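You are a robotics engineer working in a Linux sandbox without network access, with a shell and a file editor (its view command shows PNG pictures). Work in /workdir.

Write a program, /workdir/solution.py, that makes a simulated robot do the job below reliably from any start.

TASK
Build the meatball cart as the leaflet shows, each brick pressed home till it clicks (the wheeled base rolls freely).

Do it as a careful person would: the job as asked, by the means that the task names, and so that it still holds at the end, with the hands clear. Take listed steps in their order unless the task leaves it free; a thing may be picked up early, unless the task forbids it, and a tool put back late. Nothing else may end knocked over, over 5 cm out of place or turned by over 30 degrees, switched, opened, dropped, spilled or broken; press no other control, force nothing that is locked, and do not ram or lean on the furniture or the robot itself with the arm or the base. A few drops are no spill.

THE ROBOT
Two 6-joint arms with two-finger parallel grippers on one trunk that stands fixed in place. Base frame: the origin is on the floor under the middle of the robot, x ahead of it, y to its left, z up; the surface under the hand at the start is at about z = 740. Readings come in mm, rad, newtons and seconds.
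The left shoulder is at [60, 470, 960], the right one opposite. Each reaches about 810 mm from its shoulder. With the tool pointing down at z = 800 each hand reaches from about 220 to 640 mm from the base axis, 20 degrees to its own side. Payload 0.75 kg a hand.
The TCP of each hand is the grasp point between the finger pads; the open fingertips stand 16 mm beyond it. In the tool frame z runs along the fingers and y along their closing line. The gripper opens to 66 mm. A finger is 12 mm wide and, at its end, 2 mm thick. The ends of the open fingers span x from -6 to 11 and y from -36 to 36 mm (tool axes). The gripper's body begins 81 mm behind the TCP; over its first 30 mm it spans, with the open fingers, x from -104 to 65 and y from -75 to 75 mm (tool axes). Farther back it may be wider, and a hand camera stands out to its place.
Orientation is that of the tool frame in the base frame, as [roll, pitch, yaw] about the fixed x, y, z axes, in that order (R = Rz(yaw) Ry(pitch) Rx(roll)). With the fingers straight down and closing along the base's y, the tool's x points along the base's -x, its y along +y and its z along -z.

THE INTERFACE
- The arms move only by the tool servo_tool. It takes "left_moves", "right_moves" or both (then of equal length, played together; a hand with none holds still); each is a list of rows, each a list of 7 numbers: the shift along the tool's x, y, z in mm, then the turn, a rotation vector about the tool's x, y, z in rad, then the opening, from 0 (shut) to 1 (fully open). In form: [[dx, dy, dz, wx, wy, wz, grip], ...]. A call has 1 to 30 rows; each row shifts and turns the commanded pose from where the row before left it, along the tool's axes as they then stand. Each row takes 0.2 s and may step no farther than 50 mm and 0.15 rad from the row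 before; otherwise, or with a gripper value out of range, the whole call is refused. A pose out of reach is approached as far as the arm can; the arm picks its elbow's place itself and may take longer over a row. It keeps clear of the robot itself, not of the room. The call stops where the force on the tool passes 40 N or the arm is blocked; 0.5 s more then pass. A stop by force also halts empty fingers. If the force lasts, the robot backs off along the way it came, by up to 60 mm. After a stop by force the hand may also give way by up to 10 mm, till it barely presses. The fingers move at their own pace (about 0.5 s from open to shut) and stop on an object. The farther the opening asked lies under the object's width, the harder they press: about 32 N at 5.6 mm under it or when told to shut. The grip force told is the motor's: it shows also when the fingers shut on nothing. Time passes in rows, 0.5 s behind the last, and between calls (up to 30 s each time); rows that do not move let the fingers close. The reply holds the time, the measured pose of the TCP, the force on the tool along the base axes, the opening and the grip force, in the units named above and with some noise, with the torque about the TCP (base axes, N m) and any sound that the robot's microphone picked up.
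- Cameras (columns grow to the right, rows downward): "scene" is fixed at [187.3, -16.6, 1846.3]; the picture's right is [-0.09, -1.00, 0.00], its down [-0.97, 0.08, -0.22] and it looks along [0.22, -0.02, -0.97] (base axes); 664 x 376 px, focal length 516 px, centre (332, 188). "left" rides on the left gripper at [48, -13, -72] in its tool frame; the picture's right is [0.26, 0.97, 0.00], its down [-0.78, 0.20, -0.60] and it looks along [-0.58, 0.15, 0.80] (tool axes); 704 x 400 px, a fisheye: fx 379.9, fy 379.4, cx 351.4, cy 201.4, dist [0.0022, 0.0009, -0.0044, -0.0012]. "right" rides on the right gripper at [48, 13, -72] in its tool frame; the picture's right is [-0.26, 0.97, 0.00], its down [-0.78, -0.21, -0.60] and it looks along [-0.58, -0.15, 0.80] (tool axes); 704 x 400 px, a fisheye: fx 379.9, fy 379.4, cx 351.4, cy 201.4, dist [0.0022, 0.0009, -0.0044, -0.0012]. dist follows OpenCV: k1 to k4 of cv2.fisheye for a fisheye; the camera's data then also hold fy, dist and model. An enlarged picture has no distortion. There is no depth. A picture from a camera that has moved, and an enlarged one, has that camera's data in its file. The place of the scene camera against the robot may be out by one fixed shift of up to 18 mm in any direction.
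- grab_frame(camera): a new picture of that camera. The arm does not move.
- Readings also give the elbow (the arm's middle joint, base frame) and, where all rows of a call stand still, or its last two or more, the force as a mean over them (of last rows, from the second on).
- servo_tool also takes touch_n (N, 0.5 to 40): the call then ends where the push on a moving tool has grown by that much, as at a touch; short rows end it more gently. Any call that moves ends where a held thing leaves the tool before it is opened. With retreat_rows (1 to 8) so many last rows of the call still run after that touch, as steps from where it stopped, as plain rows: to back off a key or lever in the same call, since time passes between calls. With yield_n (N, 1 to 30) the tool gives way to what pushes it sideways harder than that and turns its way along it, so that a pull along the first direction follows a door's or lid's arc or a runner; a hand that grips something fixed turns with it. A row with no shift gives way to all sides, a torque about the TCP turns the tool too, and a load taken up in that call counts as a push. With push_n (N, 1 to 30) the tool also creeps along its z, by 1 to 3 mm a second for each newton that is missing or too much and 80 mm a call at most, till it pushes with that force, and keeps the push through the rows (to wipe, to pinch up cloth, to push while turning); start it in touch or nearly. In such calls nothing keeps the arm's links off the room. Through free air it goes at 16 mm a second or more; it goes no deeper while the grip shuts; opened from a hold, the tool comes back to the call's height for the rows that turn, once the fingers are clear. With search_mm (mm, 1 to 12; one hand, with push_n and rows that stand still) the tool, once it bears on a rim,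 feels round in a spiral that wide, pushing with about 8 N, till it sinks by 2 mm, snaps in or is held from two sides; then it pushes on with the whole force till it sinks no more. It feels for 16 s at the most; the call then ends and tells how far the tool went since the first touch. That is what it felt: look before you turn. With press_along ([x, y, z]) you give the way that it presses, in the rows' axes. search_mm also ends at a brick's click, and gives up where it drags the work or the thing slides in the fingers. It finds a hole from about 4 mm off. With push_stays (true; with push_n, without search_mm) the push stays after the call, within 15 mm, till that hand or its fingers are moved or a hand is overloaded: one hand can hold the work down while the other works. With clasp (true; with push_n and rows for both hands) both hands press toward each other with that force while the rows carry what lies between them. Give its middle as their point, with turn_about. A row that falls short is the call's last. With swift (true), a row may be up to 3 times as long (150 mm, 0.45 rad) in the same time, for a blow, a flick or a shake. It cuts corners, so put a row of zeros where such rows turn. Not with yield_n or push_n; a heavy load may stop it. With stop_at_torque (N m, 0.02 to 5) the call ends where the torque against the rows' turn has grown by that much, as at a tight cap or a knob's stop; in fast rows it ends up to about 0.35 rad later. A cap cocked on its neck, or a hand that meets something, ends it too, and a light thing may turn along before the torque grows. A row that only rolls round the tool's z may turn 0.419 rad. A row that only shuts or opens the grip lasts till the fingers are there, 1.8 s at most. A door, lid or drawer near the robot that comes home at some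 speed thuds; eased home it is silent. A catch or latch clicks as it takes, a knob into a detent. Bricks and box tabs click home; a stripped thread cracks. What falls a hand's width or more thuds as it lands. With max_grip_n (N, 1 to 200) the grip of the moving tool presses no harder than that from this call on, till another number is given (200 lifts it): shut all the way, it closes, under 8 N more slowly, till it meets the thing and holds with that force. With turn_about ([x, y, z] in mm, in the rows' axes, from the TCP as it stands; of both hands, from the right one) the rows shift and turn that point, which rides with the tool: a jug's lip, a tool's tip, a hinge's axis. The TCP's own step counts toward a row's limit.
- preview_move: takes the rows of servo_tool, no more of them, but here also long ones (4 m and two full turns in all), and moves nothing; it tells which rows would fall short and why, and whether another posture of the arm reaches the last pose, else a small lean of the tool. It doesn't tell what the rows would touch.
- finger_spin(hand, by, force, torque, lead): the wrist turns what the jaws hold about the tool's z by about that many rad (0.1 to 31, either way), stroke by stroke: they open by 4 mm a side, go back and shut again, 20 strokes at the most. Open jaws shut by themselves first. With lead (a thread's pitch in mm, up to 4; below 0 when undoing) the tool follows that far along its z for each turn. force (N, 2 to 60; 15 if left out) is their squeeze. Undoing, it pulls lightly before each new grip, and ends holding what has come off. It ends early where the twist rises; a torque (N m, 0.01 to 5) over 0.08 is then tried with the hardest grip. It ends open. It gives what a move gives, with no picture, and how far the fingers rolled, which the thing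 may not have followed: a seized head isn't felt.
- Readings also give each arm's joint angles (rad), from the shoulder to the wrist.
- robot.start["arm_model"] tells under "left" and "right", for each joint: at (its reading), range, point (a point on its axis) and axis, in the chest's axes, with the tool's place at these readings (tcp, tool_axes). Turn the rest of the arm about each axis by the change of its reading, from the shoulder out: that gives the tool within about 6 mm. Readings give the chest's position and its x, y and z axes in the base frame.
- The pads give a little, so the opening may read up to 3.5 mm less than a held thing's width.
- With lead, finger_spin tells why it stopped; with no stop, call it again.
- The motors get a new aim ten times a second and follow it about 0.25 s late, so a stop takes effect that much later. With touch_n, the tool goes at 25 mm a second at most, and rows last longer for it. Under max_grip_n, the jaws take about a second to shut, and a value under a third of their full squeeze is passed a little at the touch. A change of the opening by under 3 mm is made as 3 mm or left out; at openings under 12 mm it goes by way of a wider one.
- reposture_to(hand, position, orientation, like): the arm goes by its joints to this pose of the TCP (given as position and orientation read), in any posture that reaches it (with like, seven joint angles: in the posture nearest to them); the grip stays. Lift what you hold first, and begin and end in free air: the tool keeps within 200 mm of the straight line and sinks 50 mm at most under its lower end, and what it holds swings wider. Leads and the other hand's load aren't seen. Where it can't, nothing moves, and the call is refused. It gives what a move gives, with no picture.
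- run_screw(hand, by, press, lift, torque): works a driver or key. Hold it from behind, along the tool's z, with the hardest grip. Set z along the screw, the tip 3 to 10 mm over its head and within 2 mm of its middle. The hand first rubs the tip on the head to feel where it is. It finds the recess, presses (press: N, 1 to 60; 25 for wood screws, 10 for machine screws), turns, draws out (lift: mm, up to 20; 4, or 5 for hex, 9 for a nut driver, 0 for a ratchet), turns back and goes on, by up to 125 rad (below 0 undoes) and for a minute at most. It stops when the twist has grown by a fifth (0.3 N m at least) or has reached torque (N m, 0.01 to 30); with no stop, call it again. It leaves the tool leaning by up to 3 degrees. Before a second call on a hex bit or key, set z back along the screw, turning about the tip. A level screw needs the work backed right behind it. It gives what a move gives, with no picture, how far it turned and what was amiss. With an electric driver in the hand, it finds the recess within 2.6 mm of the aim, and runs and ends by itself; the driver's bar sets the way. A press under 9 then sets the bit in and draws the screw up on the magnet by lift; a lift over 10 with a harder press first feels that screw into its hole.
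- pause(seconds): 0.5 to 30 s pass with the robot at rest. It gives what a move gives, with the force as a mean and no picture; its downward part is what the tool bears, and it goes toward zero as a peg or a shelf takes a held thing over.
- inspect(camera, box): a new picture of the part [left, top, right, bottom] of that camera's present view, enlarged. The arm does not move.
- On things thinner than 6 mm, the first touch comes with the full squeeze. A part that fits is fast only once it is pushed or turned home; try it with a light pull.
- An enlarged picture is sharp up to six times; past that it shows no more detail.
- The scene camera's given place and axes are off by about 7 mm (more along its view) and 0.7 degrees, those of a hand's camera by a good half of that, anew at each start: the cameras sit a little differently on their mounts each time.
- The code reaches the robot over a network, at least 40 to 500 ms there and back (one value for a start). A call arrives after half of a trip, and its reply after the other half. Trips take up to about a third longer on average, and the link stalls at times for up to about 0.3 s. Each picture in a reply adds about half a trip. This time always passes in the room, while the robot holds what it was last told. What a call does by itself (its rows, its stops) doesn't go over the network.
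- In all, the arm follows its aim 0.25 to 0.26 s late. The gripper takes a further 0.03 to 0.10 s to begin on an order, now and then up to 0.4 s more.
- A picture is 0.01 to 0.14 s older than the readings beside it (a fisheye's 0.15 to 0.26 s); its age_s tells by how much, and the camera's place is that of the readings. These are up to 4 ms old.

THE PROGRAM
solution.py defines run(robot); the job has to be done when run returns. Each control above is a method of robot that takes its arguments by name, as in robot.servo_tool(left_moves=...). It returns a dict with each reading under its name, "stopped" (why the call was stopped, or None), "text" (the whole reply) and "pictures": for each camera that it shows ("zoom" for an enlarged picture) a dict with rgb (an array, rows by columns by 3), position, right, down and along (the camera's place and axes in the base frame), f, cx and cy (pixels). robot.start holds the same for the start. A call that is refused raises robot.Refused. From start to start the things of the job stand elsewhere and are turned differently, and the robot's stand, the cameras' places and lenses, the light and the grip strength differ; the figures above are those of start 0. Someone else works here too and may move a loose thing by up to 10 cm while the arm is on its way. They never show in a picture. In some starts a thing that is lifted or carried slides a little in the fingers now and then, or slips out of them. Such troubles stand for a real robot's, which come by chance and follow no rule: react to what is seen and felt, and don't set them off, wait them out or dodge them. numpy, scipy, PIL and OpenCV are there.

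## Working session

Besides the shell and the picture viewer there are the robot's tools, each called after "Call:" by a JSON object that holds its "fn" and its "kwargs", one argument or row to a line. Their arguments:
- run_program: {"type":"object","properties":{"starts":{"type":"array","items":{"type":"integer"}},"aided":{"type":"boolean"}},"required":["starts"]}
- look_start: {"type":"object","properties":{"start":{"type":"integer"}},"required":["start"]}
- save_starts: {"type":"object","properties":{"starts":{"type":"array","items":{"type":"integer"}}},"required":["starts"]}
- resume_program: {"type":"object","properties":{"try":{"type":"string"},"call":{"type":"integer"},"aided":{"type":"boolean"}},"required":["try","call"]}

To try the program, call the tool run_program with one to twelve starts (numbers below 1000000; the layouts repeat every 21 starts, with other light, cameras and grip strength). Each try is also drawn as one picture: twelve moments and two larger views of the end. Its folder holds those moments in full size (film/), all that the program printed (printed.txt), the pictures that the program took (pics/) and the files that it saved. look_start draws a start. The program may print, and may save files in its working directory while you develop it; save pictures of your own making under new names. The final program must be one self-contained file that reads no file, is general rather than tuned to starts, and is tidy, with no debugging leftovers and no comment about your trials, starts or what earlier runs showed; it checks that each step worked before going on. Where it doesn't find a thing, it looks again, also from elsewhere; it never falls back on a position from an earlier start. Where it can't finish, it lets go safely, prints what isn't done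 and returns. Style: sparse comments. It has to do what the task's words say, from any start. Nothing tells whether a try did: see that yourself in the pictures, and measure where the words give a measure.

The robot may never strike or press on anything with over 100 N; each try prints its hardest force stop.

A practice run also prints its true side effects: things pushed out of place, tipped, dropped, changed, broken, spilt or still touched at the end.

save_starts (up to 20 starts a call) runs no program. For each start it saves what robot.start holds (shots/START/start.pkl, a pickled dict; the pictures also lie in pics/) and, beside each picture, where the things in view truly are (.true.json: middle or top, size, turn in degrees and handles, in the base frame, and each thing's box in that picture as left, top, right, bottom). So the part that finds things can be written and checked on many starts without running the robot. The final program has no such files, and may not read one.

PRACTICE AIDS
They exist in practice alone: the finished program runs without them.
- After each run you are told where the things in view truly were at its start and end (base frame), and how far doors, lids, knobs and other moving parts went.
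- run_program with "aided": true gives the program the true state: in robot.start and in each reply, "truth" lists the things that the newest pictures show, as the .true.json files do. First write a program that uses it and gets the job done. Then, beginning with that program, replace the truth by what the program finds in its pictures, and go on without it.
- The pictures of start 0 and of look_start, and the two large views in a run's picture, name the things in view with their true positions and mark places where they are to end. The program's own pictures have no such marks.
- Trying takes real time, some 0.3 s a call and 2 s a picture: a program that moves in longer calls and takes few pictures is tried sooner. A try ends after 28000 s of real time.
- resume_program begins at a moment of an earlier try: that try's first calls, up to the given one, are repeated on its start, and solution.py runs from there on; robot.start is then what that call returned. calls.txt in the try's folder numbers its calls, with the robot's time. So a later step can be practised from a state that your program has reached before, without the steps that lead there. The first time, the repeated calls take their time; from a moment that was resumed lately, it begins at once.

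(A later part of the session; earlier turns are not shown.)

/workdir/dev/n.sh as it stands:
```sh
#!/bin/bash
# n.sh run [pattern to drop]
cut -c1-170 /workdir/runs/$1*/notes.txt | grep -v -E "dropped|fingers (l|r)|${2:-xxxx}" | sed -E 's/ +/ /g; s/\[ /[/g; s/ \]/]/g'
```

```bash
cd /workdir; grep -l search_mm dev/*.py; ls runs; dev/n.sh 018_start2 "held|crept|found|look|\] \[.*\] \[" | sed -n 28,400p
```

```text
002_start1
003_start0
004_start0
005_start0
006_start18
007_start18
008_start18
009_start18
010_start18
011_start0
011_start11
011_start16
011_start5
011_start6
011_start9
012_start0
012_start6
013_start2
013_start6
014_start2
015_start2
016_start18
016_start2
017_start2
018_start2
018_start5
[131] [-0.38 -0.19 3. -0.03 0.13 0.15] [6.8 -0.7 23.7]
[132] [-0.07 -0.15 2.9 -0.03 0.13 0.15] [1.6 -0.6 24.6]
[133] [0.17 -0.12 2.81 -0.09 0.07 0.09] [-6.7 1.3 25.8]
[134] [0.26 -0.11 2.8 -0.03 0.07 0.03] [2.3 -0.1 31.7]
[135] [0.35 -0.13 2.7 -0.02 0.07 -0.08] [-6.4 1.7 32.6]
[136] [-1.02 -0.17 2.48 0.05 0.36 -0.08] [-0.4 -0.1 35.3]
[137] [0.04 -0.14 2.1 0.04 0.07 -0.08] [-7.7 2.1 37.8]
[140] stuck [0.26 -0.74 3.58 0.25 -0.17 0.44] [-6.1 0.4 -1.6]
[142] hover [-1.13 -1.75 7.06 -0.03 -0.33 0.29]
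[160] [0.32 0.05 7.02 0.04 0.07 -0.33] [-9.8 1.3 1.1]
[161] [1.18 -0.58 4.95 -0.15 -0.21 0.01] [-12.5 2.9 1.6]
[162] [0.69 -1. 3.56 -0.15 -0.21 0.02] [-13.1 2.9 3.]
[163] [0.33 -0.82 3.96 -0.15 -0.21 0.13] [-13.4 3.3 4.]
[164] [-1.63 -0.35 3.61 -0.02 0.25 0.13] [-2.9 0.2 6.7]
[165] [-1.96 -0.27 3.51 0.04 0.3 0.07] [0.9 0.8 7.9]
[166] [-1.38 -0.16 3.42 0.04 0.19 0.07] [-1.5 0.4 9.1]
[167] [-1.48 -0.02 3.31 0.1 0.24 0.08] [5.6 -0.7 14.]
[168] [0.82 0.11 3.14 -0.04 -0.04 0.08] [-6.3 1.5 17.1]
[169] [-0.23 0.13 3.11 0.09 0.24 0.08] [-4.8 0.7 19.9]
[170] [-0.08 0.21 3.01 0.09 0.18 0.14] [-0.8 -0.5 24.4]
[171] [0.35 0.09 3.13 -0.03 0.07 0.02] [-5.5 0.2 23.5]
[172] [0.06 0.2 3.02 0.09 0.07 0.08] [0.1 -0.6 28.1]
[173] [-0.28 0.13 2.92 0.03 0.13 0.08] [2. -0.4 31.4]
[174] [0.18 0.22 2.83 -0.03 0.07 0.02] [0.2 -0.3 32.7]
[175] [0.89 0.5 2.94 -0.04 -0.04 0.02] [-9. 1.8 33.9]
[176] [-0.74 0.41 2.5 0.09 0.36 0.02] [-6. 0.1 36.]
[179] stuck [1.33 -0.2 3.89 0.3 0.26 0.05] [0.5 0. 2.2]
[181] hover [-2.37 0.66 11.74 0.1 0.41 -0.43]
[196] [-0.23 -0.31 7.1 -0.11 -0.16 -0.01] [-5.8 1.5 -3.7]
[197] [-0.71 0.05 7.89 -0.16 -0.04 -0.02] [1. 0.7 -1.8]
[198] [-1.13 0.28 7.98 -0.04 0.07 -0.02] [-1.1 1. -0.7]
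[199] [-2.55 1.27 8.24 0.09 0.46 -0.02] [6.9 -1.1 -0.2]
[200] [-2.8 1.92 7.72 0.32 0.57 -0.01] [9.9 -1.8 0.1]
[201] [-0.94 1. 5.25 0.19 0.34 -0.] [9. -1.7 0.8]
[202] [-0.84 0.98 5.15 0.19 0.34 -0.] [5.9 -1.5 0.3]
[203] [-0.69 0.97 5.06 0.19 0.23 -0.] [6.2 -1.7 0.6]
[204] [2.58 -0.05 3.92 0.05 -0.45 0.] [-9.7 2.1 1.4]
[205] [1.96 0.15 3.71 0.05 -0.34 0.] [-14.1 2.6 2.5]
[206] [-0.36 0.24 3.67 0.24 0.06 0.11] [-6.8 1.1 5.2]
[207] [-0.66 0.31 3.67 0.07 0.12 -0.] [-9.6 1.9 7.4]
[208] [-1.63 0.21 3.54 0.19 0.4 0.11] [0.4 -0.6 11.2]
[209] [-1.09 0.21 3.35 0.19 0.35 0.12] [-5.3 0.6 14.1]
[210] [-1.01 0.5 3.25 0.19 0.29 0.11] [-3.2 0.9 16.7]
[211] [0.32 0.23 2.98 0.06 -0.05 0.] [-7.8 1.2 18.9]
[212] [-0.04 0.29 2.97 0.07 0.07 -0.11] [7.3 -2.3 21.6]
[213] [0.64 0.31 2.89 -0.05 -0.05 -0.11] [-6.7 1.6 22.3]
[214] [0.45 0.35 2.79 -0.05 -0.05 -0.11] [2.2 -0.8 27.7]
[215] [-0.24 0.36 2.87 -0.05 0.13 -0.12] [-6.4 0.8 29.1]
[216] [0.1 0.4 2.68 -0.05 0.07 -0.11] [-2.9 -1.2 31.]
[217] [0.68 0.5 2.59 -0.05 -0.05 -0.11] [-12.9 2.6 32.9]
[218] [0.12 0.5 2.58 -0.05 0.07 -0.11] [0.1 -1.1 36.5]
[221] stuck [-0.22 -0.45 3.95 0.33 0.07 0.29] [-12. 2. 0.2]
[223] hover [-2.85 -0.52 8.76 0.18 0.32 0.18]
[230] [0.09 0.48 7.08 0.05 0.1 0.02] [-2.2 0.4 -0.2]
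[231] [0.19 0.46 7.08 0.05 0.1 0.02] [-1.5 -0.4 0.1]
[232] [-0.34 -0.14 7.08 0.05 0.1 0.02] [-3.9 0.1 2.1]
[233] [-1.29 0.27 6.96 0.17 0.33 0.02] [-0.6 0.1 2.8]
[234] [-2.22 0.34 6.73 0.24 0.61 0.02] [2.2 -1.8 3.5]
[235] [0.52 -1.14 4.61 -0.08 -0.18 0.03] [-11.9 1.1 2.5]
[236] [0.73 -1.37 3.92 -0.08 -0.29 0.03] [-8.1 1.9 3.]
[237] [0.38 -1.32 3.91 -0.08 -0.18 0.03] [-11.5 2.6 4.8]
[238] [-3.43 -0.27 3.62 0.25 0.73 -0.21] [7.5 -1.2 8.4]
[239] [-3.29 -0.2 3.62 0.24 0.73 0.08] [6.5 -2.3 10.3]
[240] [-2.87 -0.36 3.33 0.24 0.61 0.08] [10.5 -1.6 12.5]
[241] [-1.76 -0.28 3.25 0.17 0.44 0.03] [8.9 -1.5 14.1]
[242] [0.34 -0.23 3.3 -0.08 -0.06 0.03] [2.1 0.3 17.8]
[243] [0.9 -0.22 3.21 -0.08 -0.18 0.03] [-4.4 2.2 19.4]
[244] [0.64 -0.19 3.1 -0.08 -0.06 -0.09] [-6.1 1.6 23.7]
[245] [1.01 -0.14 3.11 -0.08 -0.18 -0.08] [-0.8 1.2 25.9]
[246] [0.42 -0.12 2.99 -0.19 0.06 -0.09] [-8.4 2.1 28.3]
[247] [-0.13 0.03 2.88 -0.07 0.17 -0.09] [1.7 0.4 31.4]
[248] [-0.85 -0.16 2.76 -0.06 0.34 -0.09] [8. -1.6 34.7]
[249] [-0.51 -0.12 2.67 -0.06 0.28 -0.09] [6. -0.9 37.1]
[252] stuck [0.46 -0.5 4.15 0.14 0.12 0.2] [-9.4 2.9 -0.3]
[254] hover [-2.45 0.89 10.25 0.15 0.21 -0.21]
[268] [-0.44 0.32 5.97 0.01 0.1 0.09] [-9.3 2.1 1.3]
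[269] [-0.24 0.06 4.78 -0.05 -0.02 0.1] [-7. 1.3 2.3]
[270] [-0.76 0.27 4.37 0.01 0.1 0.1] [-3.6 0.6 3.7]
[271] [-0.52 0.53 3.17 0.02 0.04 -0.36] [-4. 1.1 4.1]
[272] [-0.96 0.57 3.06 0.14 0.1 -0.42] [4.2 -1. 5.7]
[273] [-0.94 0.66 2.76 0.14 0.1 -0.41] [6.9 -0.4 8.7]
[274] [-0.83 0.74 2.76 0.14 0.1 -0.41] [2.2 0.4 9.9]
[275] [-0.42 0.76 2.66 0.14 0.1 -0.41] [5.9 -0.9 13.5]
[276] [-0.07 0.77 1.97 -0.1 0.11 -0.3] [8.7 -2.4 16.9]
[277] [0.03 0.75 1.87 -0.11 0.1 -0.18] [6. -1. 16.6]
[278] [-0.55 0.85 1.55 -0.05 0.33 -0.07] [9.8 -1.4 21.8]
[279] [1.33 0.93 1.6 -0.12 -0.18 -0.01] [-5.2 0.4 21.1]
[280] heard click
[280] [1.8 0.69 -1.2 -0.19 -0.18 0.06] [4.9 -2.2 23.1]
[284] DONE 0 blue 2x4 brick cpu 29
[284] pick blue 2x4 brick left [549. 225.] cost 8 tilt -0.45 off 0 z 6.2 open 45.6
[297] at grasp [-1.99 0.26 -2.18 0.02 0.56 -0.14] [15.8 -3.9 -5.2]
[297] TROUBLE the fingers came down on something at the blue 2x4 brick
[298] pick blue 2x4 brick left [549. 226.] cost 8 tilt -0.45 off 0 z 6.2 open 45.6
[311] at grasp [1.08 -0.52 1.1 -0.06 -0.33 -0.08] [6.7 -2.2 -4.7]
[312] shut 30.8 32.6
[314] put blue 2x4 brick [400. -70.]
[317] down [-0.41 1.67 -0.18 0.29 0.22 0.03] [-5. 7.2 6.6]
[321] pick blue 2x4 brick right [400. -71.] cost 2 tilt -0.0 off 0 z 9.7 open 45.6
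[327] at grasp [-0.03 0.05 0.55 0.11 0.1 0.03] [2.9 2.9 3.2]
[328] shut 30.4 32.9
[330] mount blue 2x4 brick gate 4.3 [] roll 1.15
[335] hover [-0.89 -0.16 11.68 0.22 -0.08 -0.15]
[337] [0.4 0.26 6.39 -0.08 0.05 -0.14] [1.4 0.1 4.]
[338] [0.91 0.06 4.99 -0.09 -0.07 -0.14] [0.8 -1.4 4.2]
[339] [1.52 0.23 4.1 0.02 -0.24 -0.08] [-5.7 1.2 5.9]
[340] [1.42 0.25 4.1 0.02 -0.24 -0.08] [-6.6 2. 6.7]
[341] [-0.45 0.48 3.97 0.09 0.16 -0.13] [-3.4 0.6 10.7]
[342] [-0.52 0.66 3.77 0.03 0.16 -0.19] [-6.6 1.7 13.2]
[343] [-0.55 0.69 3.68 0.03 0.04 -0.08] [-6.7 1.7 15.3]
[344] [-1.41 0.33 3.57 0.04 0.22 -0.08] [1.1 -1.3 18.4]
[345] [-2.33 0.47 3.54 0.22 0.44 -0.13] [0.7 -0.7 21.3]
[346] [-1.57 0.72 3.76 0.15 0.27 -0.02] [0.6 0.1 23.]
[346] [-1.57 0.72 3.76 0.15 0.27 -0.02] [0.6 0.1 23.]
[349] stuck [1.08 0.33 4.35 0.32 0.21 0.05] [2.6 -1.2 -2.8]
[351] hover [-2.32 2.62 11.09 0.31 0.22 0.29]
[362] [-0.36 -0.52 6.23 -0.16 -0.04 -0.16] [-1.3 -0.9 1.7]
[363] [-0.61 -0.49 6.22 -0.15 0.08 -0.16] [-5.7 1. 2.4]
[364] [-1.95 0.12 6.29 0.03 0.35 -0.1] [-2. 0.1 1.8]
[365] [-2.86 0.72 6.27 0.15 0.58 -0.1] [2.9 -1.1 2.9]
[366] [-2.51 1.01 6.06 0.26 0.57 0.02] [-0.7 0.8 3.]
[367] [-1.36 0.4 4.8 0.02 0.3 0.02] [-0.3 0.5 2.7]
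[368] [-0.99 0.44 4.2 0.01 0.18 0.02] [1.3 -0.4 3.9]
[369] [-1.05 0.43 4. 0.02 0.3 0.02] [2.4 -0.2 7.]
[370] [-0.76 0.54 3.8 0.25 0.06 -0.09] [1. -0.2 10.2]
[371] [-1.11 0.64 3.69 0.37 0.17 -0.09] [-0.1 0.4 12.4]
[372] [-1.08 0.56 3.5 0.37 0.05 -0.09] [1.8 -1.1 16.1]
[373] [-0.96 0.64 3.5 0.37 0.05 -0.09] [2.9 -1.3 18.9]
[374] [-0.79 0.62 3.39 0.25 0.17 0.03] [2.5 0.1 18.5]
[375] [0.66 0.52 3.22 0.12 -0.11 0.08] [-1.9 -0.7 22.2]
[376] [0.24 0.59 3.12 0.12 -0.05 0.08] [3.7 -0.4 27.7]
[377] [0.36 0.64 3.02 0.06 -0.05 0.08] [-4.6 0.7 27.6]
[378] [-0.68 0.78 3.19 0.07 0.3 0.08] [6. -1.7 32.9]
[379] [-0.22 0.81 3.1 0.07 0.18 0.03] [1.5 -0.4 33.3]
[380] [0.46 0.84 3.22 -0.05 0.07 0.03] [-1.4 -0.8 37.5]
[383] stuck [-0.8 0.4 4.2 0.44 0.03 0.03] [6.7 -1.6 -4.1]
[385] hover [-0.18 0.12 8.97 0.29 -0.11 0.19]
[398] [0.58 -0.4 5.89 -0.01 -0.15 0.02] [-5.1 1.5 0.2]
[399] [0.3 -0.24 5.99 -0.01 -0.15 0.02] [-6.1 1.3 1.3]
[400] [-1.01 0.53 5.96 0.12 0.13 0.02] [-6.8 1.6 3.6]
[401] [-1.01 0.52 4.56 0.12 0.13 0.03] [-8.2 2.5 2.7]
[402] [-2.16 0.93 4.24 0.18 0.36 0.03] [-4.1 1.1 3.2]
[403] [-1.6 0.94 3.85 -0. 0.31 0.03] [-8.9 2.8 6.7]
[404] [-1.54 0.95 3.86 -0.01 0.19 0.14] [1.3 -1.1 9.6]
[405] [-1.77 0.98 3.76 -0. 0.25 0.14] [4.7 -0.8 10.6]
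[406] [-1.1 1.07 3.47 -0. 0.14 -0.03] [7.3 -2.7 13.3]
[407] [0.08 1.24 3.37 -0.01 0.08 -0.03] [1.1 0.5 16.3]
[408] [-0.3 1.28 3.36 -0. 0.25 -0.08] [7.8 -3.7 20.8]
[409] [-0.08 1.34 3.26 -0.01 0.25 -0.08] [4.8 -2.4 21.7]
[410] [0.15 1.41 3.16 -0. 0.19 -0.2] [4.7 -2.2 25.6]
[411] [2.09 1.09 3.19 -0.02 -0.21 -0.2] [-2.7 -2.3 28.7]
[412] [1.08 1.62 2.97 0.11 -0.04 -0.31] [3.8 -1.8 32.1]
[413] [-0.14 1.49 2.84 0.12 0.36 -0.31] [3.3 -2.4 33.4]
[414] [0.36 1.52 2.86 0.11 0.19 -0.25] [4.4 -3.2 36.1]
[417] stuck [-1.94 0.6 3.87 0.04 0.11 -0.24] [3.6 -2. -0.7]
[419] hover [-0.43 -0.15 8.85 0.02 0.01 -0.29]
[435] [-0.13 0.84 5.75 0.12 -0.06 -0.22] [5.6 -1.7 -3.4]
[436] [0. 0.73 5.76 0.12 -0.17 -0.22] [3. -2.3 -0.7]
[437] [-0.38 0.62 5.65 0.18 -0.06 -0.22] [8. -2.8 -0.5]
[438] [-1.34 -0.75 5.54 -0.17 0.3 0.18] [6.6 -2.5 0.6]
[439] [-1.44 -0.71 5.23 -0.11 0.3 0.18] [5.6 -1.6 0.2]
[440] [-1.4 -0.74 4.83 -0.11 0.41 0.19] [5.4 -0.8 1.8]
[441] [-0.26 -0.1 4.12 0.01 0.35 -0.1] [2.5 -1.6 3.5]
[442] [-0.03 0.05 3.62 0. 0.35 -0.1] [1. -0.6 5.2]
[443] [-0.13 0.07 3.32 0. 0.35 -0.09] [1.1 -0.2 4.2]
[444] [1.13 0.08 3.05 0.17 -0.05 -0.21] [-6.6 1.7 11.]
[445] [0.38 0.3 2.65 0.11 -0.05 -0.1] [-8.5 2.1 10.9]
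[446] [-0.52 0.19 2.64 -0. 0.12 -0.1] [-1.2 0.3 15.4]
[447] [-0.87 0.29 2.53 0.12 0.24 -0.09] [2. -0.6 16.2]
[448] [0.11 0.36 2.15 0.11 -0.11 -0.04] [-4.2 1.4 18.7]
[449] [-0.43 0.45 2.04 0.11 0.01 -0.04] [1. -0.2 21.7]
[450] heard click
[450] [0.82 0.47 -0.73 -0.02 -0.27 -0.09] [6.3 -1.7 22.7]
[454] DONE 1 blue 2x4 brick cpu 37
[454] pick white 1x4 brick left [445. 193.] cost 7 tilt -0.28 off 0 z 6.2 open 29.6
[463] at grasp [0.49 -0.57 0.45 -0.26 -0.3 -0.1] [-1.3 0.6 -8.1]
[464] shut 14.6 32.9
[466] put white 1x4 brick [380. -50.]
[469] down [1.99 1.89 -0.59 0.3 0.06 0.14] [-5.7 8.9 6.6]
[473] pick white 1x4 brick right [378. -50.] cost 2 tilt -0.0 off 0 z 9.7 open 29.6
[488] at grasp [-0.35 -0.72 0.27 -0.18 0.07 0.11] [4.6 6.2 1.3]
[489] shut 14.4 33.3
[491] mount white 1x4 brick gate 19.199999999999996 [array([1., 0., 0.]), array([-1., -0., -0.])] roll -0.3
[495] hover [-0.27 0.42 24.16 0.21 0.17 -0.13]
[496] [0.09 0.22 21.66 0.21 0.17 -0.24] [1. -0.3 4.2]
[497] [0.27 -0.08 19.96 0.09 0.12 -0.23] [-0.4 -0.7 3.7]
[498] [0.22 -0.43 19.56 -0.03 0.13 -0.23] [-1.1 0. 3.8]
[499] [2.15 -1.05 15.48 -0.12 -0.62 -0.06] [-5.6 0.9 2.]
[500] [3.16 -1.33 12.51 -0.37 -0.89 0.06] [-10.3 1.4 2.2]
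[501] [0.01 -0.38 11.99 -0.06 -0.1 0.07] [1.9 -0.5 2.4]
[502] [-0.81 -0.05 11.46 -0.05 0.07 0.08] [2.1 0.7 3.7]
[503] [-0.85 0.1 10.75 0.07 0.18 0.08] [0.4 0. 4.4]
[504] [-0.95 0.11 10.25 0.07 0.18 0.08] [-0.3 0. 5.1]
[505] [1.75 -0.79 6.25 -0.26 -0.49 0.08] [-9.6 1.6 2.3]
[506] [1.32 -0.57 6.13 -0.13 -0.38 0.08] [-6. 0.5 3.]
[507] [-0.09 -0.31 4.39 -0.07 -0.1 0.09] [-0.4 1.3 3.6]
[508] [-0.65 -0.32 4.17 -0.07 0.02 0.09] [4.8 -0.3 4.3]
[509] [-0.68 -0.33 3.86 -0.06 0.07 0.1] [-0.5 0.7 7.4]
[510] [0.47 -0.03 3.19 -0.07 -0.1 0.1] [-5.5 0.4 9.5]
[511] [0.62 -0.04 3.21 -0.08 -0.21 0.09] [-7.2 1.4 11.4]
[512] [0.86 -0.09 0.72 -0.08 -0.33 0.1] [1.1 0.8 11.3]
[513] heard click
[513] [0.3 -0.03 0.61 0.04 -0.21 0.1] [-0.8 -0.1 13.1]
[517] DONE 2 white 1x4 brick cpu 40
[517] pick green round brick right [392. -294.] cost 1 tilt -0.0 off 0 z 9.7 open 45.6
[523] at grasp [1.13 0.08 0.61 0.11 -0.12 -0.06] [-1. -1.1 1.4]
[524] shut 30.0 32.9
[526] mount green round brick gate 4.3 [] roll -0.38
[530] hover [1.51 0.17 8.11 0.21 -0.21 0.07]
[534] [0.3 -0.46 6.21 -0.08 -0.2 0.07] [-6.7 2.2 1.4]
[535] [-0.24 -0.4 5.89 -0.14 -0.09 0.08] [-8.1 2.5 2.1]
[536] [-0.77 -0.16 5.87 -0.01 0.02 0.08] [-7.4 1.2 2.4]
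[537] [-1.31 0.17 4.65 0.1 0.19 0.08] [-6.4 1.3 3.7]
[538] [-2.28 0.96 4.52 0.17 0.42 0.09] [-0.7 0.3 4.3]
[539] [-1.94 1.21 4.12 0.23 0.42 -0.2] [-3.2 -0.2 6.]
[540] [-1.08 1.1 4.03 0.11 0.31 -0.2] [0.7 0.8 8.4]
[541] [-0.49 0.98 3.83 0.11 0.31 -0.2] [-2.2 0.8 11.5]
[542] [0.14 1.1 3.67 0.1 0.08 -0.09] [0.5 -0.5 15.5]
[543] [0.89 1.16 3.58 0.09 0.02 -0.09] [0.4 -1. 18.6]
[544] [1.36 1.14 3.49 -0.03 -0.09 0.03] [-7.8 1.6 20.4]
[545] [1.04 1.22 3.38 0.03 -0.03 0.09] [-1.7 -0.6 24.2]
[545] [1.04 1.22 3.38 0.03 -0.03 0.09] [-1.7 -0.6 24.2]
[548] stuck [-2.27 0.69 3.94 0.13 -0.73 0.1] [2.2 -1.2 -2.]
[550] hover [0.13 -0.19 6.64 -0.04 -0.28 -0.01]
[550] [0.13 -0.19 6.64 -0.04 -0.28 -0.01] [15.4 -4. -5.4]
[551] [-0.22 -0.05 6.62 -0.03 -0.11 -0.] [14.7 -3.9 -3.2]
[552] [0.21 -0.45 6.02 -0.04 -0.11 -0.] [12.8 -2.7 -3.4]
[553] [-0.32 -0.2 6.11 0.09 0. -0.] [11.5 -2. -2.2]
[554] [-0.41 0.1 6.19 0.09 0.11 0.] [7.5 -1. -1.4]
[555] [-1.28 0.3 6.17 0.21 0.28 0.] [6.5 0.2 -1.]
[556] [-1.6 1.2 6.05 0.33 0.45 0.] [8.9 -1.5 -0.8]
[557] [-0.5 0.41 4.25 0.2 0.4 0.01] [6.4 -1.1 -2.1]
[558] [-0.3 0.38 4.15 0.2 0.4 0.01] [6.5 -1.5 -0.1]
[559] [-0.3 -0.19 4.05 0.09 0.4 0.02] [2.3 0.1 1.9]
[560] [1.64 0.16 3.32 -0.05 -0.11 0.01] [-4.8 0.7 3.4]
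[561] [1.76 0.23 3.02 -0.05 -0.11 0.01] [-12.1 2.4 4.6]
[562] [0.37 0.11 2.68 0.08 0.17 0.01] [0.8 1.4 7.3]
[563] [0.51 0.19 2.19 0.08 0.12 -0.1] [-7.5 2.3 9.6]
[564] heard click
[564] [1.56 0.12 -0.27 0.07 -0.22 -0.16] [-5.7 1. 11.]
[568] DONE 3 green round brick cpu 43
[568] pick yellow 3x4 plate right [406. -643.] cost 6 tilt -0.0 off 4 z 0.8 open 61.6
[572] at grasp [0.08 -0.62 0.68 0.11 0.34 0.09] [2.3 -0.5 3.3]
[573] shut 46.8 32.4
[575] mount yellow 3x4 plate gate 4.3 [] roll -1.88
[579] hover [0.81 -0.14 7.64 0.33 -0.26 -0.29]
[585] [-0.3 -0.52 5.99 0.09 -0.25 -0.01] [4.9 -1.8 -3.2]
[586] [-1.79 -0.8 6.34 0.05 0.15 -0.01] [4.2 -0.8 -1.3]
[587] [-2.41 -0.58 6.64 0.11 0.32 -0.] [10.5 -1.6 -2.2]
[588] [-2.73 0.25 6.37 0.34 0.42 0.11] [6.7 -0.8 -2.3]
[589] [-1.62 -0.57 5.13 0.04 0.32 0.23] [11.6 -1.2 -0.9]
[590] [-1.16 -0.64 4.94 0.04 0.21 0.] [0.9 -1. -1.]
[591] [-0.44 -0.72 4.22 -0.08 0.16 0.] [8.4 -1.5 1.]
[592] [-0.75 -0.53 4.13 0.04 0.27 0.01] [9.3 -1.1 3.5]
[593] [-0.07 -0.43 4.05 0.03 0.04 0.12] [6. -0.8 3.4]
[594] [0.86 -0.51 3.96 0.03 -0.02 0.] [-0.4 1.3 6.9]
[595] [0.88 -0.41 3.86 0.03 -0.02 0.01] [-1.2 0.1 9.6]
[596] [0.47 -0.38 3.73 -0.09 0.04 0.] [4.2 -0.2 13.9]
[597] [0.71 -0.32 3.64 -0.09 -0.02 0.] [-8.2 3.3 15.5]
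[598] [0.28 -0.18 3.46 0.09 0.03 0.12] [-3.1 1.9 18.6]
[599] [0.25 -0.08 3.37 0.02 -0.14 0.12] [-10. 2.9 20.1]
[600] [-0.72 -0.09 3.06 0.09 0.03 0.12] [7.7 -0.4 23.3]
[601] [-0.95 -0.08 2.94 0.03 0.15 0.12] [-0.4 1.2 25.1]
[602] [-0.86 -0.1 2.74 0.03 0.15 0.12] [6.3 -1. 28.5]
[603] [-0.22 -0.2 2.96 0.03 -0.02 0.12] [-1.9 0.5 30.4]
[604] [0.95 0.08 0.66 0.08 -0.02 0.13] [8.6 -1.7 31.5]
[605] [1.08 0.16 0.36 0.08 -0.02 0.01] [3.2 -0.2 32.]
[606] [2.67 0.33 -0.73 -0.11 -0.42 0.01] [-10.4 1.9 33.8]
[607] [5.77 -0.59 -11.38 -0.45 -1.49 0.03] [-5. 0.8 17.6]
[608] [6.88 -0.78 -16.99 -0.7 -1.82 -0.07] [2.1 0.7 26.9]
[609] [3.51 -0.51 -16.82 -0.38 -1.03 -0.07] [4.2 -1. 29.3]
[610] [1.73 -0.49 -16.75 -0.25 -0.52 -0.07] [3.7 -0.8 31.9]
[611] [0.52 -0.45 -16.66 -0.12 -0.23 -0.06] [5. -0.4 34.8]
[612] [-0.01 -0.36 -16.67 -0.11 -0.12 -0.06] [-0.2 0. 35.8]
[613] TROUBLE stopped in row 1 (right hand): the force on the tool passed its limit at 44 N (the readings are from after the stop); the commanded pose is now the measured
[616] pick yellow 3x4 plate left [397. 124.] cost 7 tilt -0.28 off 0 z 2.2 open 61.6
[622] at grasp [0.52 1.04 0.29 0.25 0.03 0.05] [-10.2 6.7 6.3]
[623] shut 46.8 32.9
[625] put yellow 3x4 plate [390. -50.]
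[628] down [2.15 0.49 0.23 0.22 -0.03 -0.19] [-10. 15.7 9.]
[632] pick yellow 3x4 plate right [387. -50.] cost 6 tilt -0.0 off 4 z 0.8 open 61.6
[643] at grasp [-0.81 -1.17 0.4 -0.36 0.15 -0.08] [4.5 4.9 1.2]
[644] shut 46.8 33.0
[646] mount yellow 3x4 plate gate 4.3 [] roll -1.89
[650] hover [-1.61 2.61 14.81 -0.04 1.02 -0.14]
[657] TROUBLE stopped in row 1 (right hand): the force on the tool passed its limit at 40 N (the readings are from after the stop); the commanded pose is now the measured
[659] put yellow 3x4 plate [400. -700.]
[662] down [1.37 2.86 -0.87 0.06 0.2 0.15] [-7.7 4.9 9.6]
[666] pick yellow 3x4 plate right [398. -703.] cost 6 tilt -0.0 off 4 z 0.8 open 61.6
[671] at grasp [-0.31 0.22 0.05 -0.02 0.11 0.03] [2. -2.1 4.3]
[672] shut 46.8 33.0
[674] mount yellow 3x4 plate gate 4.3 [] roll -1.89
[678] hover [2.42 1.43 14.68 0.01 0.83 0.06]
[685] TROUBLE stopped in row 1 (right hand): the force on the tool passed its limit at 40 N (the readings are from after the stop); the commanded pose is now the measured
[687] put yellow 3x4 plate [400. -700.]
[690] down [1.2 1.2 -0.5 0.14 -0.21 -0.73] [-12.1 8.5 15.7]
[694] pick yellow 3x4 plate right [399. -701.] cost 6 tilt -0.0 off 4 z 0.8 open 61.6
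[701] at grasp [1. -0.04 0.61 -0.26 -0.29 0.45] [2.6 -1.9 -1.1]
[702] shut 46.8 32.8
[704] mount yellow 3x4 plate gate 4.3 [] roll -1.87
[706] weak 0.2 0.44 21
[706] TROUBLE the cart was not where it had been
[706] put yellow 3x4 plate [400. -700.]
[709] down [-0.54 1.6 0.61 -0.14 -0.09 0.17] [1.1 -0.3 13.4]
[713] pick yellow 3x4 plate right [400. -701.] cost 6 tilt -0.0 off 4 z 0.8 open 61.6
[720] at grasp [-0.53 0.81 0.62 -0.06 0.34 -0.41] [8.1 -6.3 -0.5]
[721] shut 46.8 33.4
[723] mount yellow 3x4 plate gate 4.3 [] roll -1.89
[725] weak 0.33 0.99 32
[725] TROUBLE the cart was not where it had been
[725] put yellow 3x4 plate [400. -700.]
[728] down [0.76 1.29 0.74 -0.05 0.03 0.01] [-1.4 0.2 10.]
[732] pick yellow 3x4 plate right [399. -701.] cost 6 tilt -0.0 off 4 z 0.8 open 61.6
[744] at grasp [1.01 -0.47 0.41 0.1 -0.22 0.15] [3.1 -3.8 -4.7]
[745] shut 46.8 33.3
[747] mount yellow 3x4 plate gate 4.3 [] roll -1.88
[749] weak 0.36 0.3 43
[749] TROUBLE the cart was not where it had been
[749] put yellow 3x4 plate [400. -700.]
[752] down [-0.36 0.91 0.58 -0. 0.43 0.08] [-6.7 3.7 8.7]
[756] pick yellow 3x4 plate right [400. -700.] cost 6 tilt -0.0 off 4 z 0.8 open 61.6
[759] at grasp [-0.06 -0.71 -0.05 -0.06 -0.05 -0.1] [0.7 -1.3 4.5]
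[760] shut 46.8 32.4
[762] mount yellow 3x4 plate gate 4.3 [] roll -1.88
[764] weak 0.24 0.3 31
[764] TROUBLE the cart was not where it had been
[764] put yellow 3x4 plate [400. -700.]
[767] down [-1.6 0.91 0.35 -0.17 0.1 -0.04] [-8.7 6.2 4.6]
```

```bash
cd /workdir; dev/n.sh 018_start5 "held|crept|found|look|^\[[0-9]*\] \[.*\] \[" 
```

```text
[36] missing []
[36] pick wheeled base left [659. 383.] cost 32 tilt 0.28 off 0 z 24.6 open 66.0
[69] at grasp [-5.5 -0.25 -9.53 0.59 1.44 -0.85] [-0.5 0.3 4.7]
[69] TROUBLE the fingers came down on something at the wheeled base
[70] pick wheeled base left [659. 383.] cost 32 tilt 0.28 off 0 z 24.6 open 66.0
[93] at grasp [-5.62 -0.39 -7.9 0.46 1.19 -0.45] [14.4 1.3 35.1]
[93] TROUBLE the fingers came down on something at the wheeled base
[94] pick wheeled base left [661. 382.] cost 32 tilt 0.28 off 0 z 24.6 open 66.0
[123] at grasp [-5.15 -1.13 -8.37 0.38 1.3 -0.66] [-5.2 3.7 37.7]
[123] TROUBLE the fingers came down on something at the wheeled base
[124] pick wheeled base left [656. 385.] cost 31 tilt 0.28 off 0 z 24.6 open 66.0
[151] TROUBLE stopped in row 1 (left hand): the force on the tool passed its limit at 40 N (the readings are from after the stop); the commanded pose is now the measured 
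[153] pick wheeled base left [652. 388.] cost 31 tilt 0.28 off 0 z 24.6 open 66.0
[172] TROUBLE stopped in row 1 (left hand): the force on the tool passed its limit at 40 N (the readings are from after the stop); the commanded pose is now the measured 
[174] pick wheeled base left [652. 388.] cost 31 tilt 0.28 off 0 z 24.6 open 66.0
[193] at grasp [0.12 -1.67 -0.9 0.03 0.12 -0.17] [-8.3 -0.1 2.6]
[194] shut 62.9 28.2
[196] put wheeled base [400. 190.]
[200] down [-0.17 2.99 -0.83 0.27 -0.01 0.95] [-9.7 6.6 12.]
[204] pick blue 2x4 brick left [494. 276.] cost 2 tilt -0.0 off 0 z 9.7 open 45.6
[217] at grasp [-0.07 0.62 -1.23 0.08 0.15 0.03] [6.9 -3. -1.2]
[218] shut 30.6 28.1
[220] mount blue 2x4 brick gate 4.3 [] roll -1.14
[224] hover [-1.25 0.05 5.66 -0.21 0.1 -0.24]
[233] [0.17 -0.46 6.48 0. 0.21 -0.06] [-3.9 2.8 -0.6]
[234] [4.38 1.6 6.73 0.45 -0.85 -0.25] [3.7 -2.7 -0.1]
[235] [4.12 2.12 6.71 0.37 -0.9 -0.36] [3.2 -3.1 -1.3]
[236] [3.58 1.65 6.53 0.26 -0.74 -0.18] [4.3 -4.1 -1.4]
[237] [1.53 0.72 6.29 0. -0.3 -0.18] [-1.4 1.5 1.7]
[238] [1.48 0.63 6.09 0. -0.3 -0.18] [-0.1 -1.3 2.4]
[239] [1.4 0.66 5.79 -0. -0.3 -0.18] [2.2 -3.3 4.1]
[240] [0.67 0.03 4.6 0.05 -0.31 -0.09] [2.5 -1.5 2.8]
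[241] [-0.5 0.04 4.12 -0.13 -0.15 0.14] [-3.7 3.2 4.2]
[242] [0.13 0.14 3.92 -0.01 -0.21 0.14] [-1.7 0.8 9.8]
[243] [-0.37 0.16 3.64 -0.01 -0.09 0.14] [-4.4 3.8 12.]
[244] [0.34 0.33 3.32 0.11 -0.2 0.13] [1.6 -0.2 14.6]
[245] [0.45 0.36 3.23 0.23 -0.2 0.12] [3.9 -1.9 16.7]
[246] [0.23 0.35 3.04 0.22 -0.2 0.12] [-0.7 1.1 18.9]
[247] [-0.55 0.31 2.86 0.1 -0.03 0.13] [-4.7 3.5 21.5]
[248] heard click
[248] [-2.03 0.24 0.23 -0.06 0.41 0.23] [2.8 -0.8 22.4]
[252] DONE 0 blue 2x4 brick cpu 31
[252] pick blue 2x4 brick left [385. 469.] cost 2 tilt -0.0 off 0 z 9.7 open 45.6
[263] at grasp [0.63 0.01 0.33 -0.09 0.04 -0.19] [-5.6 -0.6 2.6]
[264] shut 30.6 27.9
[266] mount blue 2x4 brick gate 4.3 [] roll -1.23
[270] hover [0.05 -1.18 7.02 -0.18 0.19 -0.33]
[274] [0.19 0.27 5.17 -0.16 -0.12 0.11] [2.4 -3.3 2.5]
[275] [0.11 0.18 5.21 -0.03 -0.02 0.51] [7. -5.7 2.1]
[276] [0.01 0.18 5.12 0.08 -0.07 0.39] [4.8 -4.1 3.8]
[277] [0.24 0.22 5.12 0.14 -0.06 0.27] [5.6 -5.1 5.8]
[278] [0.58 0.17 5.11 0.14 -0.12 0.27] [3.6 -3.3 7.6]
[279] [-0.05 0.22 5.04 0.11 0.02 -0.13] [-6.5 4.2 8.1]
[280] [-0.05 0.22 5.04 0.11 0.02 -0.13] [-5.2 4.3 8.3]
[281] [0.09 0.27 5.03 0.11 0.02 -0.13] [-3.9 3.8 10.3]
[282] [0.77 0.27 4.89 0.12 -0.21 -0.13] [-5.3 4.1 11.2]
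[283] [1.29 0.28 4.78 0.19 -0.33 -0.13] [-2.7 2.1 13.6]
[284] [2.61 0.38 4.62 0.14 -0.61 -0.13] [3.7 -4.1 18.1]
[285] [1.95 0.44 4.58 0.25 -0.38 -0.13] [-0.4 -0.8 18.3]
[286] [1.41 0.55 4.58 0.19 -0.32 -0.13] [-0.9 -0.7 21.4]
[287] [0.39 0.41 4.22 0.05 0.02 -0.13] [-0.7 -0.7 23.9]
[287] [0.39 0.41 4.22 0.05 0.02 -0.13] [-0.7 -0.7 23.9]
[290] stuck [0.08 0.54 5.06 0.07 -0.07 -0.37] [-5.2 5.8 1.3]
[292] hover [-0.97 0.56 5.88 -0.01 0.53 -0.21]
[297] [0.32 -0.22 6.88 -0.11 0.13 -0.21] [6.2 -5. -3.1]
[298] [0.92 0.08 7.05 -0.04 -0.1 -0.21] [6.8 -4.6 -2.9]
[299] [2.17 0.41 7.03 0.03 -0.27 -0.21] [6.9 -5.3 -2.3]
[300] [2.22 0.37 6.81 0.03 -0.38 -0.21] [10.8 -9. -2.7]
[301] [1.65 1.13 6.66 0.29 -0.29 0.29] [6.2 -4.9 -3.]
[302] [1.3 0.57 6.35 0.17 -0.3 0.4] [9.4 -8.1 -0.9]
[303] [0.71 0.27 5.15 0.15 -0.3 0.27] [8.6 -8.2 -0.7]
[304] [-0.37 -0.52 5.18 0.01 -0.05 -0.13] [-3.8 2.4 -0.7]
[305] [-0.37 -0.52 5.18 0.01 -0.05 -0.13] [-2.1 1.4 0.6]
[306] [-0.25 -0.47 5.18 -0. -0.04 -0.3] [-1.9 2. 2.9]
[307] [1.73 -0.21 4.98 0.02 -0.56 -0.24] [3.3 -2.8 3.]
[308] [0.8 -0.07 4.58 -0.09 -0.52 -0.02] [-5.7 5.6 4.5]
[309] [0.38 0.06 4.35 0.13 -0.28 -0.02] [4. -3.6 7.6]
[310] [0.36 0.04 4.27 0.25 -0.28 -0.03] [-1.2 2.3 9.7]
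[311] [-0.29 0.11 3.81 0.24 -0.05 -0.03] [-1.5 1.7 12.4]
[312] [-0.32 0.09 3.56 0. -0.17 -0.03] [-4.1 2.8 15.3]
[313] [-0.5 0.06 3.38 0. -0.07 0.09] [-1.5 1.7 19.7]
[314] heard click
[314] [-2.09 -0.07 0.63 -0.15 0.33 0.07] [-6.9 6.6 18.7]
[318] DONE 1 blue 2x4 brick cpu 32
[318] pick white 1x4 brick left [482. 12.] cost 9 tilt 0.45 off 0 z 6.2 open 29.6
[326] at grasp [-0.6 0.79 -0.68 0.1 -0.13 0.13] [-9.3 6.9 3.6]
[327] shut 14.8 27.6
[329] put white 1x4 brick [380. 520.]
[332] down [-0.86 -1. 0.34 0.17 0.05 0.32] [-0.7 -0.5 7.1]
[336] pick white 1x4 brick left [382. 522.] cost 2 tilt -0.0 off 0 z 9.7 open 29.6
[341] at grasp [-0.83 -0.08 0.07 0.05 0.31 -0.11] [1.9 0.3 2.2]
[342] shut 14.4 27.7
[344] mount white 1x4 brick gate 19.199999999999996 [array([1., 0., 0.]), array([-1., -0., -0.])] roll 0.32
[348] hover [1.38 -0.87 22.94 -0.04 -0.09 -0.37]
[366] [1.23 1.72 22.9 0.14 -0.48 -0.12] [3.8 -3.6 0.4]
[367] [1.21 1.58 22.87 -0.01 -0.51 0.28] [0.5 -0.2 0.2]
[368] [1.7 0.69 22.47 0.11 -0.57 0.27] [-1.8 1.8 1.5]
[369] [1.32 0.11 22.38 -0.01 -0.41 0.28] [-1.2 1. 2.9]
[370] [1.38 -0.2 21.67 0.33 -0.28 0.11] [0.5 0.4 4.]
[371] [1.07 -0.5 20.67 0.19 -0.16 -0.] [-0.4 -1.2 4.6]
[372] [1.65 -0.56 19.82 0.19 -0.39 -0.14] [2.8 -3.3 6.4]
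[373] [0.57 -0.5 19.96 0.19 -0.22 -0.02] [-1.9 1.5 6.3]
[374] [0.35 -0.62 19.16 0.06 -0.11 -0.02] [-1.2 1.4 7.3]
[375] [0.57 -0.21 18.17 0.17 -0.16 -0.14] [-0.7 0.9 7.9]
[376] [-0.19 -0.34 16.01 0.03 0.11 -0.03] [-4.2 2.9 5.4]
[377] [-0.06 -0.31 15.41 0.02 0.11 -0.03] [-1.9 1. 6.5]
[378] [0.03 -0.37 14.41 0.02 0.11 -0.04] [-1.6 0. 7.7]
[379] [0.3 -0.1 12.71 0.01 0.11 -0.05] [-1.3 -0.6 7.7]
[380] [0.78 -0.21 12.08 0.01 -0.01 -0.07] [0.5 -0.7 7.5]
[381] [0.73 -0.11 11.08 -0. -0.01 -0.08] [-0.2 -1.6 10.2]
[382] [1.03 -0.02 11.06 -0. -0.07 -0.14] [-0.8 -0.5 11.6]
[383] [1.47 0.03 10.95 0.07 -0.19 0.03] [-3.5 1.8 14.8]
[383] [1.47 0.03 10.95 0.07 -0.19 0.03] [-3.5 1.8 14.8]
[386] stuck [3.71 0.02 13.03 -0.14 -13.94 -0.51] [-3.2 3.2 -2.7]
[388] hover [1.55 1.83 24.4 0.07 -0.19 -0.3]
[393] [-0.3 0.1 20.09 -0.07 0.29 -0.06] [3.9 -3.6 2.8]
[394] [-0.34 0.01 19.89 -0.07 0.29 -0.06] [3. -2.2 2.9]
[395] [-0.33 -0.12 18.55 -0.07 0.17 0.03] [2.6 -2.2 4.4]
[396] [-0.11 -0.13 17.44 -0.07 0.17 0.08] [1.9 -2.3 4.2]
[397] [-0.33 -0.37 15.83 -0.08 0.16 0.06] [2.7 -1.3 4.9]
[398] [-0.91 -0.72 13.46 -0.16 0.33 0.07] [-1.2 1.7 3.]
[399] [-1.01 -0.47 11.86 -0.17 0.33 0.05] [-1.5 1.6 3.8]
[400] [-0.93 -0.64 10.59 -0.17 0.44 0.05] [-0.5 0.8 4.4]
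[401] [0.52 0.72 9.61 0.18 -0.06 0.04] [2.8 -3.2 2.8]
[402] [0.71 0.74 8.58 0.18 -0.18 0.02] [2.4 -3.1 3.9]
[403] [0.83 0.69 7.56 0.18 -0.24 0.01] [2.5 -1.8 4.5]
[404] [-0.61 0.05 5.88 0.15 -0.18 -0.13] [2.7 -1.4 3.7]
[405] [-0.9 0.01 5. 0.09 -0.07 -0.12] [-0.6 1. 4.]
[406] [-1.1 -0.3 4.31 0.1 0.02 0.28] [0.8 0.7 4.9]
[407] [-1.19 -0.26 3.81 0.09 0.02 0.28] [-5.1 4.9 7.5]
[408] [-0.92 -0.17 3.7 0.1 0.02 0.28] [-3.7 4.3 8.]
[409] [-0.29 -0.25 1.85 0.08 0.2 0.12] [-7. 8.2 9.4]
[410] [-0.4 0.11 1.08 0.07 0.31 0.12] [-4.7 4.4 11.6]
[411] [0.29 -0.23 0.66 -0.15 0.02 0.04] [-6.9 6.3 13.5]
[412] heard click
[412] [1.3 -0.24 0.39 -0.14 -0.21 0.02] [-6.7 5.5 13.8]
[416] DONE 2 white 1x4 brick cpu 35
[416] pick green round brick right [635. -316.] cost 6 tilt -0.28 off 0 z 6.2 open 45.6
[429] at grasp [-3.98 -0.87 -4.1 -0.32 1.03 0.02] [7.3 2.1 -0.3]
[429] TROUBLE the fingers came down on something at the green round brick
[430] pick green round brick right [635. -316.] cost 6 tilt -0.28 off 0 z 6.2 open 45.6
[443] at grasp [-0.28 -1.03 -3.2 -0.29 0.19 -0.07] [-6.2 -1.7 -0.8]
[443] TROUBLE the fingers came down on something at the green round brick
[444] pick green round brick right [634. -316.] cost 6 tilt -0.28 off 0 z 6.2 open 45.6
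[457] at grasp [-0.48 -0.41 -1.66 -0.18 0.35 0.12] [8.5 1.7 -1.5]
[458] shut 30.2 27.9
[460] put green round brick [370. 40.]
[464] down [-0.49 -0.45 -0.06 -0.17 0.38 -0.06] [0.4 0.4 8.1]
[468] pick green round brick left [370. 41.] cost 2 tilt -0.0 off 0 z 9.7 open 45.6
[482] at grasp [2.47 -2.49 1.56 -0.59 -0.5 0.] [-3.3 3.5 -3.4]
[483] shut 30.0 27.7
[485] mount green round brick gate 4.3 [] roll -0.35
[489] hover [0.93 1.72 9.05 0.2 -0.11 -0.]
[491] [0.17 -0.24 5.23 0.08 -0.13 -0.16] [3.1 -1.9 3.8]
[492] [-1.36 -0.37 4.19 0.15 0.11 -0.17] [-3.9 2.9 3.3]
[493] [-1.5 -0.36 3.79 0.06 0.19 -0.16] [-7.4 6.6 7.7]
[494] [-0.86 -0.28 3.69 0.15 0.11 -0.17] [-3. 3.7 9.5]
[495] [-1.02 -0.41 1.93 0.19 0.29 0.17] [-7.4 6.5 8.7]
[496] [-0.9 -0.34 1.79 0.06 0.17 0.06] [-3.7 2.7 10.2]
[497] heard click
[497] [0.2 -0.33 0.68 0.23 0.01 0.03] [-2.4 2.9 11.5]
[501] DONE 3 green round brick cpu 45
[501] pick yellow 3x4 plate left [490. 488.] cost 6 tilt -0.0 off 4 z 0.8 open 61.6
[511] at grasp [0.13 -1.08 0.18 -0.21 -0.07 0.07] [-10.3 -1.5 2.6]
[512] shut 46.7 28.0
[514] mount yellow 3x4 plate gate 4.3 [] roll 1.99
[517] weak 0.83 0.32 201
[517] TROUBLE the cart was not where it had been
[517] put yellow 3x4 plate [400. 480.]
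[521] down [-4.92 -1.41 0.28 0.05 0.43 0.05] [-8.5 -1.1 6.2]
[525] pick yellow 3x4 plate left [407. 482.] cost 6 tilt -0.0 off 4 z 0.8 open 61.6
[533] at grasp [-1.27 0.12 0.03 -0.14 0.31 -0.62] [6.7 1.1 4.3]
[534] shut 46.7 28.0
[536] mount yellow 3x4 plate gate 4.3 [] roll 1.97
[539] weak 0.83 0.34 195
[539] TROUBLE the cart was not where it had been
[539] put yellow 3x4 plate [400. 480.]
[543] down [0.72 -0.48 0.49 0.11 -0.13 0.1] [-1.2 0.5 10.4]
[547] pick yellow 3x4 plate left [399. 481.] cost 6 tilt -0.0 off 4 z 0.8 open 61.6
[554] at grasp [0.23 0.2 0.24 0.06 0.07 -0.43] [11.5 0.8 -3.4]
[555] shut 46.7 27.6
[557] mount yellow 3x4 plate gate 4.3 [] roll 1.98
[560] weak 0.6 0.37 145
[560] TROUBLE the cart was not where it had been
[560] put yellow 3x4 plate [400. 480.]
[564] down [-1.89 1.19 0.62 -0.03 0.23 0.4] [3.1 0.2 9.7]
[568] pick yellow 3x4 plate left [404. 479.] cost 6 tilt -0.0 off 4 z 0.8 open 61.6
[571] at grasp [-0.09 0.51 0.08 0.27 0.26 0.21] [2.5 0.9 5.6]
[572] shut 46.7 27.1
[574] mount yellow 3x4 plate gate 4.3 [] roll 2.0
[577] weak 0.8 0.32 191
[577] TROUBLE the cart was not where it had been
[577] put yellow 3x4 plate [400. 480.]
[581] down [-5.85 1.4 -0.23 0.01 0.61 0.08] [-8.4 -0.2 4.5]
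[585] pick yellow 3x4 plate left [406. 479.] cost 6 tilt -0.0 off 4 z 0.8 open 61.6
[588] at grasp [-0.19 -0.63 0.33 -0. 0.01 0.01] [-1.6 -0.8 5.2]
[589] shut 46.7 27.8
[591] mount yellow 3x4 plate gate 4.3 [] roll 1.99
[594] weak 0.82 0.33 206
[594] TROUBLE the cart was not where it had been
[594] put yellow 3x4 plate [400. 480.]
[598] down [-0.63 -0.17 0.25 0.02 -0.11 0.06] [3.1 0.4 6.1]
[602] pick yellow 3x4 plate left [401. 479.] cost 6 tilt -0.0 off 4 z 0.8 open 61.6
[605] at grasp [-0.06 -0.08 0.48 0.26 0.26 -0.3] [-0.5 -1.2 3.3]
[606] shut 46.7 28.3
[608] mount yellow 3x4 plate gate 4.3 [] roll 1.99
[611] weak 0.78 0.32 182
[611] TROUBLE the cart was not where it had been
[611] put yellow 3x4 plate [400. 480.]
[615] down [-6.43 -0.24 -2.56 -0.2 0.89 -0.36] [-9.4 -0.6 3.9]
[619] pick yellow 3x4 plate left [407. 480.] cost 6 tilt -0.0 off 4 z 0.8 open 61.6
[630] at grasp [1.38 -0.05 0.27 0.13 -0.39 0.2] [-18.8 2.2 15.2]
[631] shut 46.7 27.7
[633] mount yellow 3x4 plate gate 4.3 [] roll 2.0
[636] weak 0.6 0.34 141
[636] TROUBLE the cart was not where it had been
[636] put yellow 3x4 plate [400. 480.]
[640] down [0.44 -0.85 0.51 -0.18 0.17 -0.16] [-0.1 1.7 11.1]
[644] pick yellow 3x4 plate left [400. 481.] cost 6 tilt -0.0 off 4 z 0.8 open 61.6
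[648] at grasp [0.18 -0.13 0.49 0.1 -0.19 -0.24] [3.1 0.2 6.]
[649] shut 46.7 28.0
[651] mount yellow 3x4 plate gate 4.3 [] roll 1.99
[654] weak 0.66 0.38 159
[654] TROUBLE the cart was not where it had been
[654] put yellow 3x4 plate [400. 480.]
[658] down [0.29 0.07 0.41 -0.06 -0.02 -0.05] [-3.9 0.4 11.8]
```

```bash
cd /workdir; cat dev/steps.py; python3 dev/steps.py 018_start5 418 429 | cut -c1-200
```

```text
import sys
exec(open('/workdir/dev/load.py').read())
np.set_printoptions(precision=1,floatmode='fixed',sign=' ')
TR=load_trace(glob.glob(f'/workdir/runs/{sys.argv[1]}*')[0]);a,b=int(sys.argv[2]),int(sys.argv[3]);p=None
f=lambda v:' '.join(f'{x:5.1f}' for x in v)
for t in TR:
    if t[0]=='step':
        if a<=t[1]<=b and p: print(t[1],'daim',f((t[3]-p[3])*1e3),'|dq',f((t[4]-p[4])*1e3),'|lead',f((t[3]-t[4])*1e3),'|d',f((t[5]-p[5])[:3,3]))
        p=t
    if t[0]=='crept' and a<=t[1]<=b: print('crept',t[3],t[4]*DEG,t[5])
419 daim   0.7  76.1  26.8   1.2 -106.1  -3.5 |dq   2.0  75.7  27.5  -1.7 -110.4   4.0 |lead   3.1 -10.7   0.2   2.2  -5.4  -1.6 |d   0.3   0.6 -47.6
420 daim   0.5  -8.6   2.1   0.9   4.2  -1.3 |dq  -0.4   0.5   1.0   1.2   0.6  -5.1 |lead   4.0 -19.7   1.4   1.9  -1.8   2.2 |d  -0.5  -0.2  -0.6
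421 daim   0.6  -9.8   1.5   0.8   4.7   0.9 |dq   0.9  -0.9   2.5   1.8   4.5  -1.4 |lead   3.7 -28.7   0.4   0.9  -1.7   4.6 |d  -1.8   0.4  -0.5
422 daim  -0.2  -9.7  -0.9   0.0   3.1   1.4 |dq   0.0  -0.6   2.4  -0.3   0.2   0.2 |lead   3.5 -37.8  -3.0   1.3   1.3   5.7 |d  -0.7  -0.2  -0.4
423 daim  -0.2 -10.0  -2.3   0.2   3.3   1.4 |dq  -0.2  -5.0  -2.9   2.5   5.2   0.2 |lead   3.4 -42.9  -2.4  -1.0  -0.6   6.9 |d   0.9   0.6   3.6
424 daim  -0.2  -0.4  -2.0  -0.9  -3.8   0.7 |dq   2.2  -4.4   3.6  -5.2  -5.7   5.8 |lead   1.0 -38.9  -7.9   3.2   1.3   1.8 |d   0.7   0.7   1.7
425 daim  -1.3   3.1  -2.7   0.9  -3.4  -1.2 |dq   0.1  -0.1  -1.0   2.3   1.3  -0.5 |lead  -0.3 -35.8  -9.6   1.8  -3.4   1.1 |d  -0.0   0.4   0.3
426 daim  -1.5   3.4  -2.3  -0.1  -3.9  -1.3 |dq  -0.3  -0.9  -3.3   0.8  -0.8  -0.7 |lead  -1.5 -31.5  -8.7   0.9  -6.5   0.5 |d   1.5   0.3   1.6
427 daim  -1.3   4.2   0.1  -0.4  -3.8  -1.2 |dq  -1.0   0.6  -3.9   0.9   1.3  -2.5 |lead  -1.8 -27.9  -4.7  -0.5 -11.6   1.9 |d   1.0  -0.2   0.8
428 daim  -0.8   4.1   2.3  -0.6  -4.2  -0.2 |dq  -1.0   0.6  -1.5  -1.7  -3.3   0.2 |lead  -1.5 -24.4  -0.9   0.6 -12.6   1.4 |d   1.3  -0.6   0.3
429 daim   0.1   3.5   4.0   0.2  -2.7  -0.1 |dq  -0.5  -1.7   6.0   2.4 -17.2  -1.9 |lead  -1.0 -19.1  -2.9  -1.5   2.0   3.3 |d   1.8   0.4   0.1
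```

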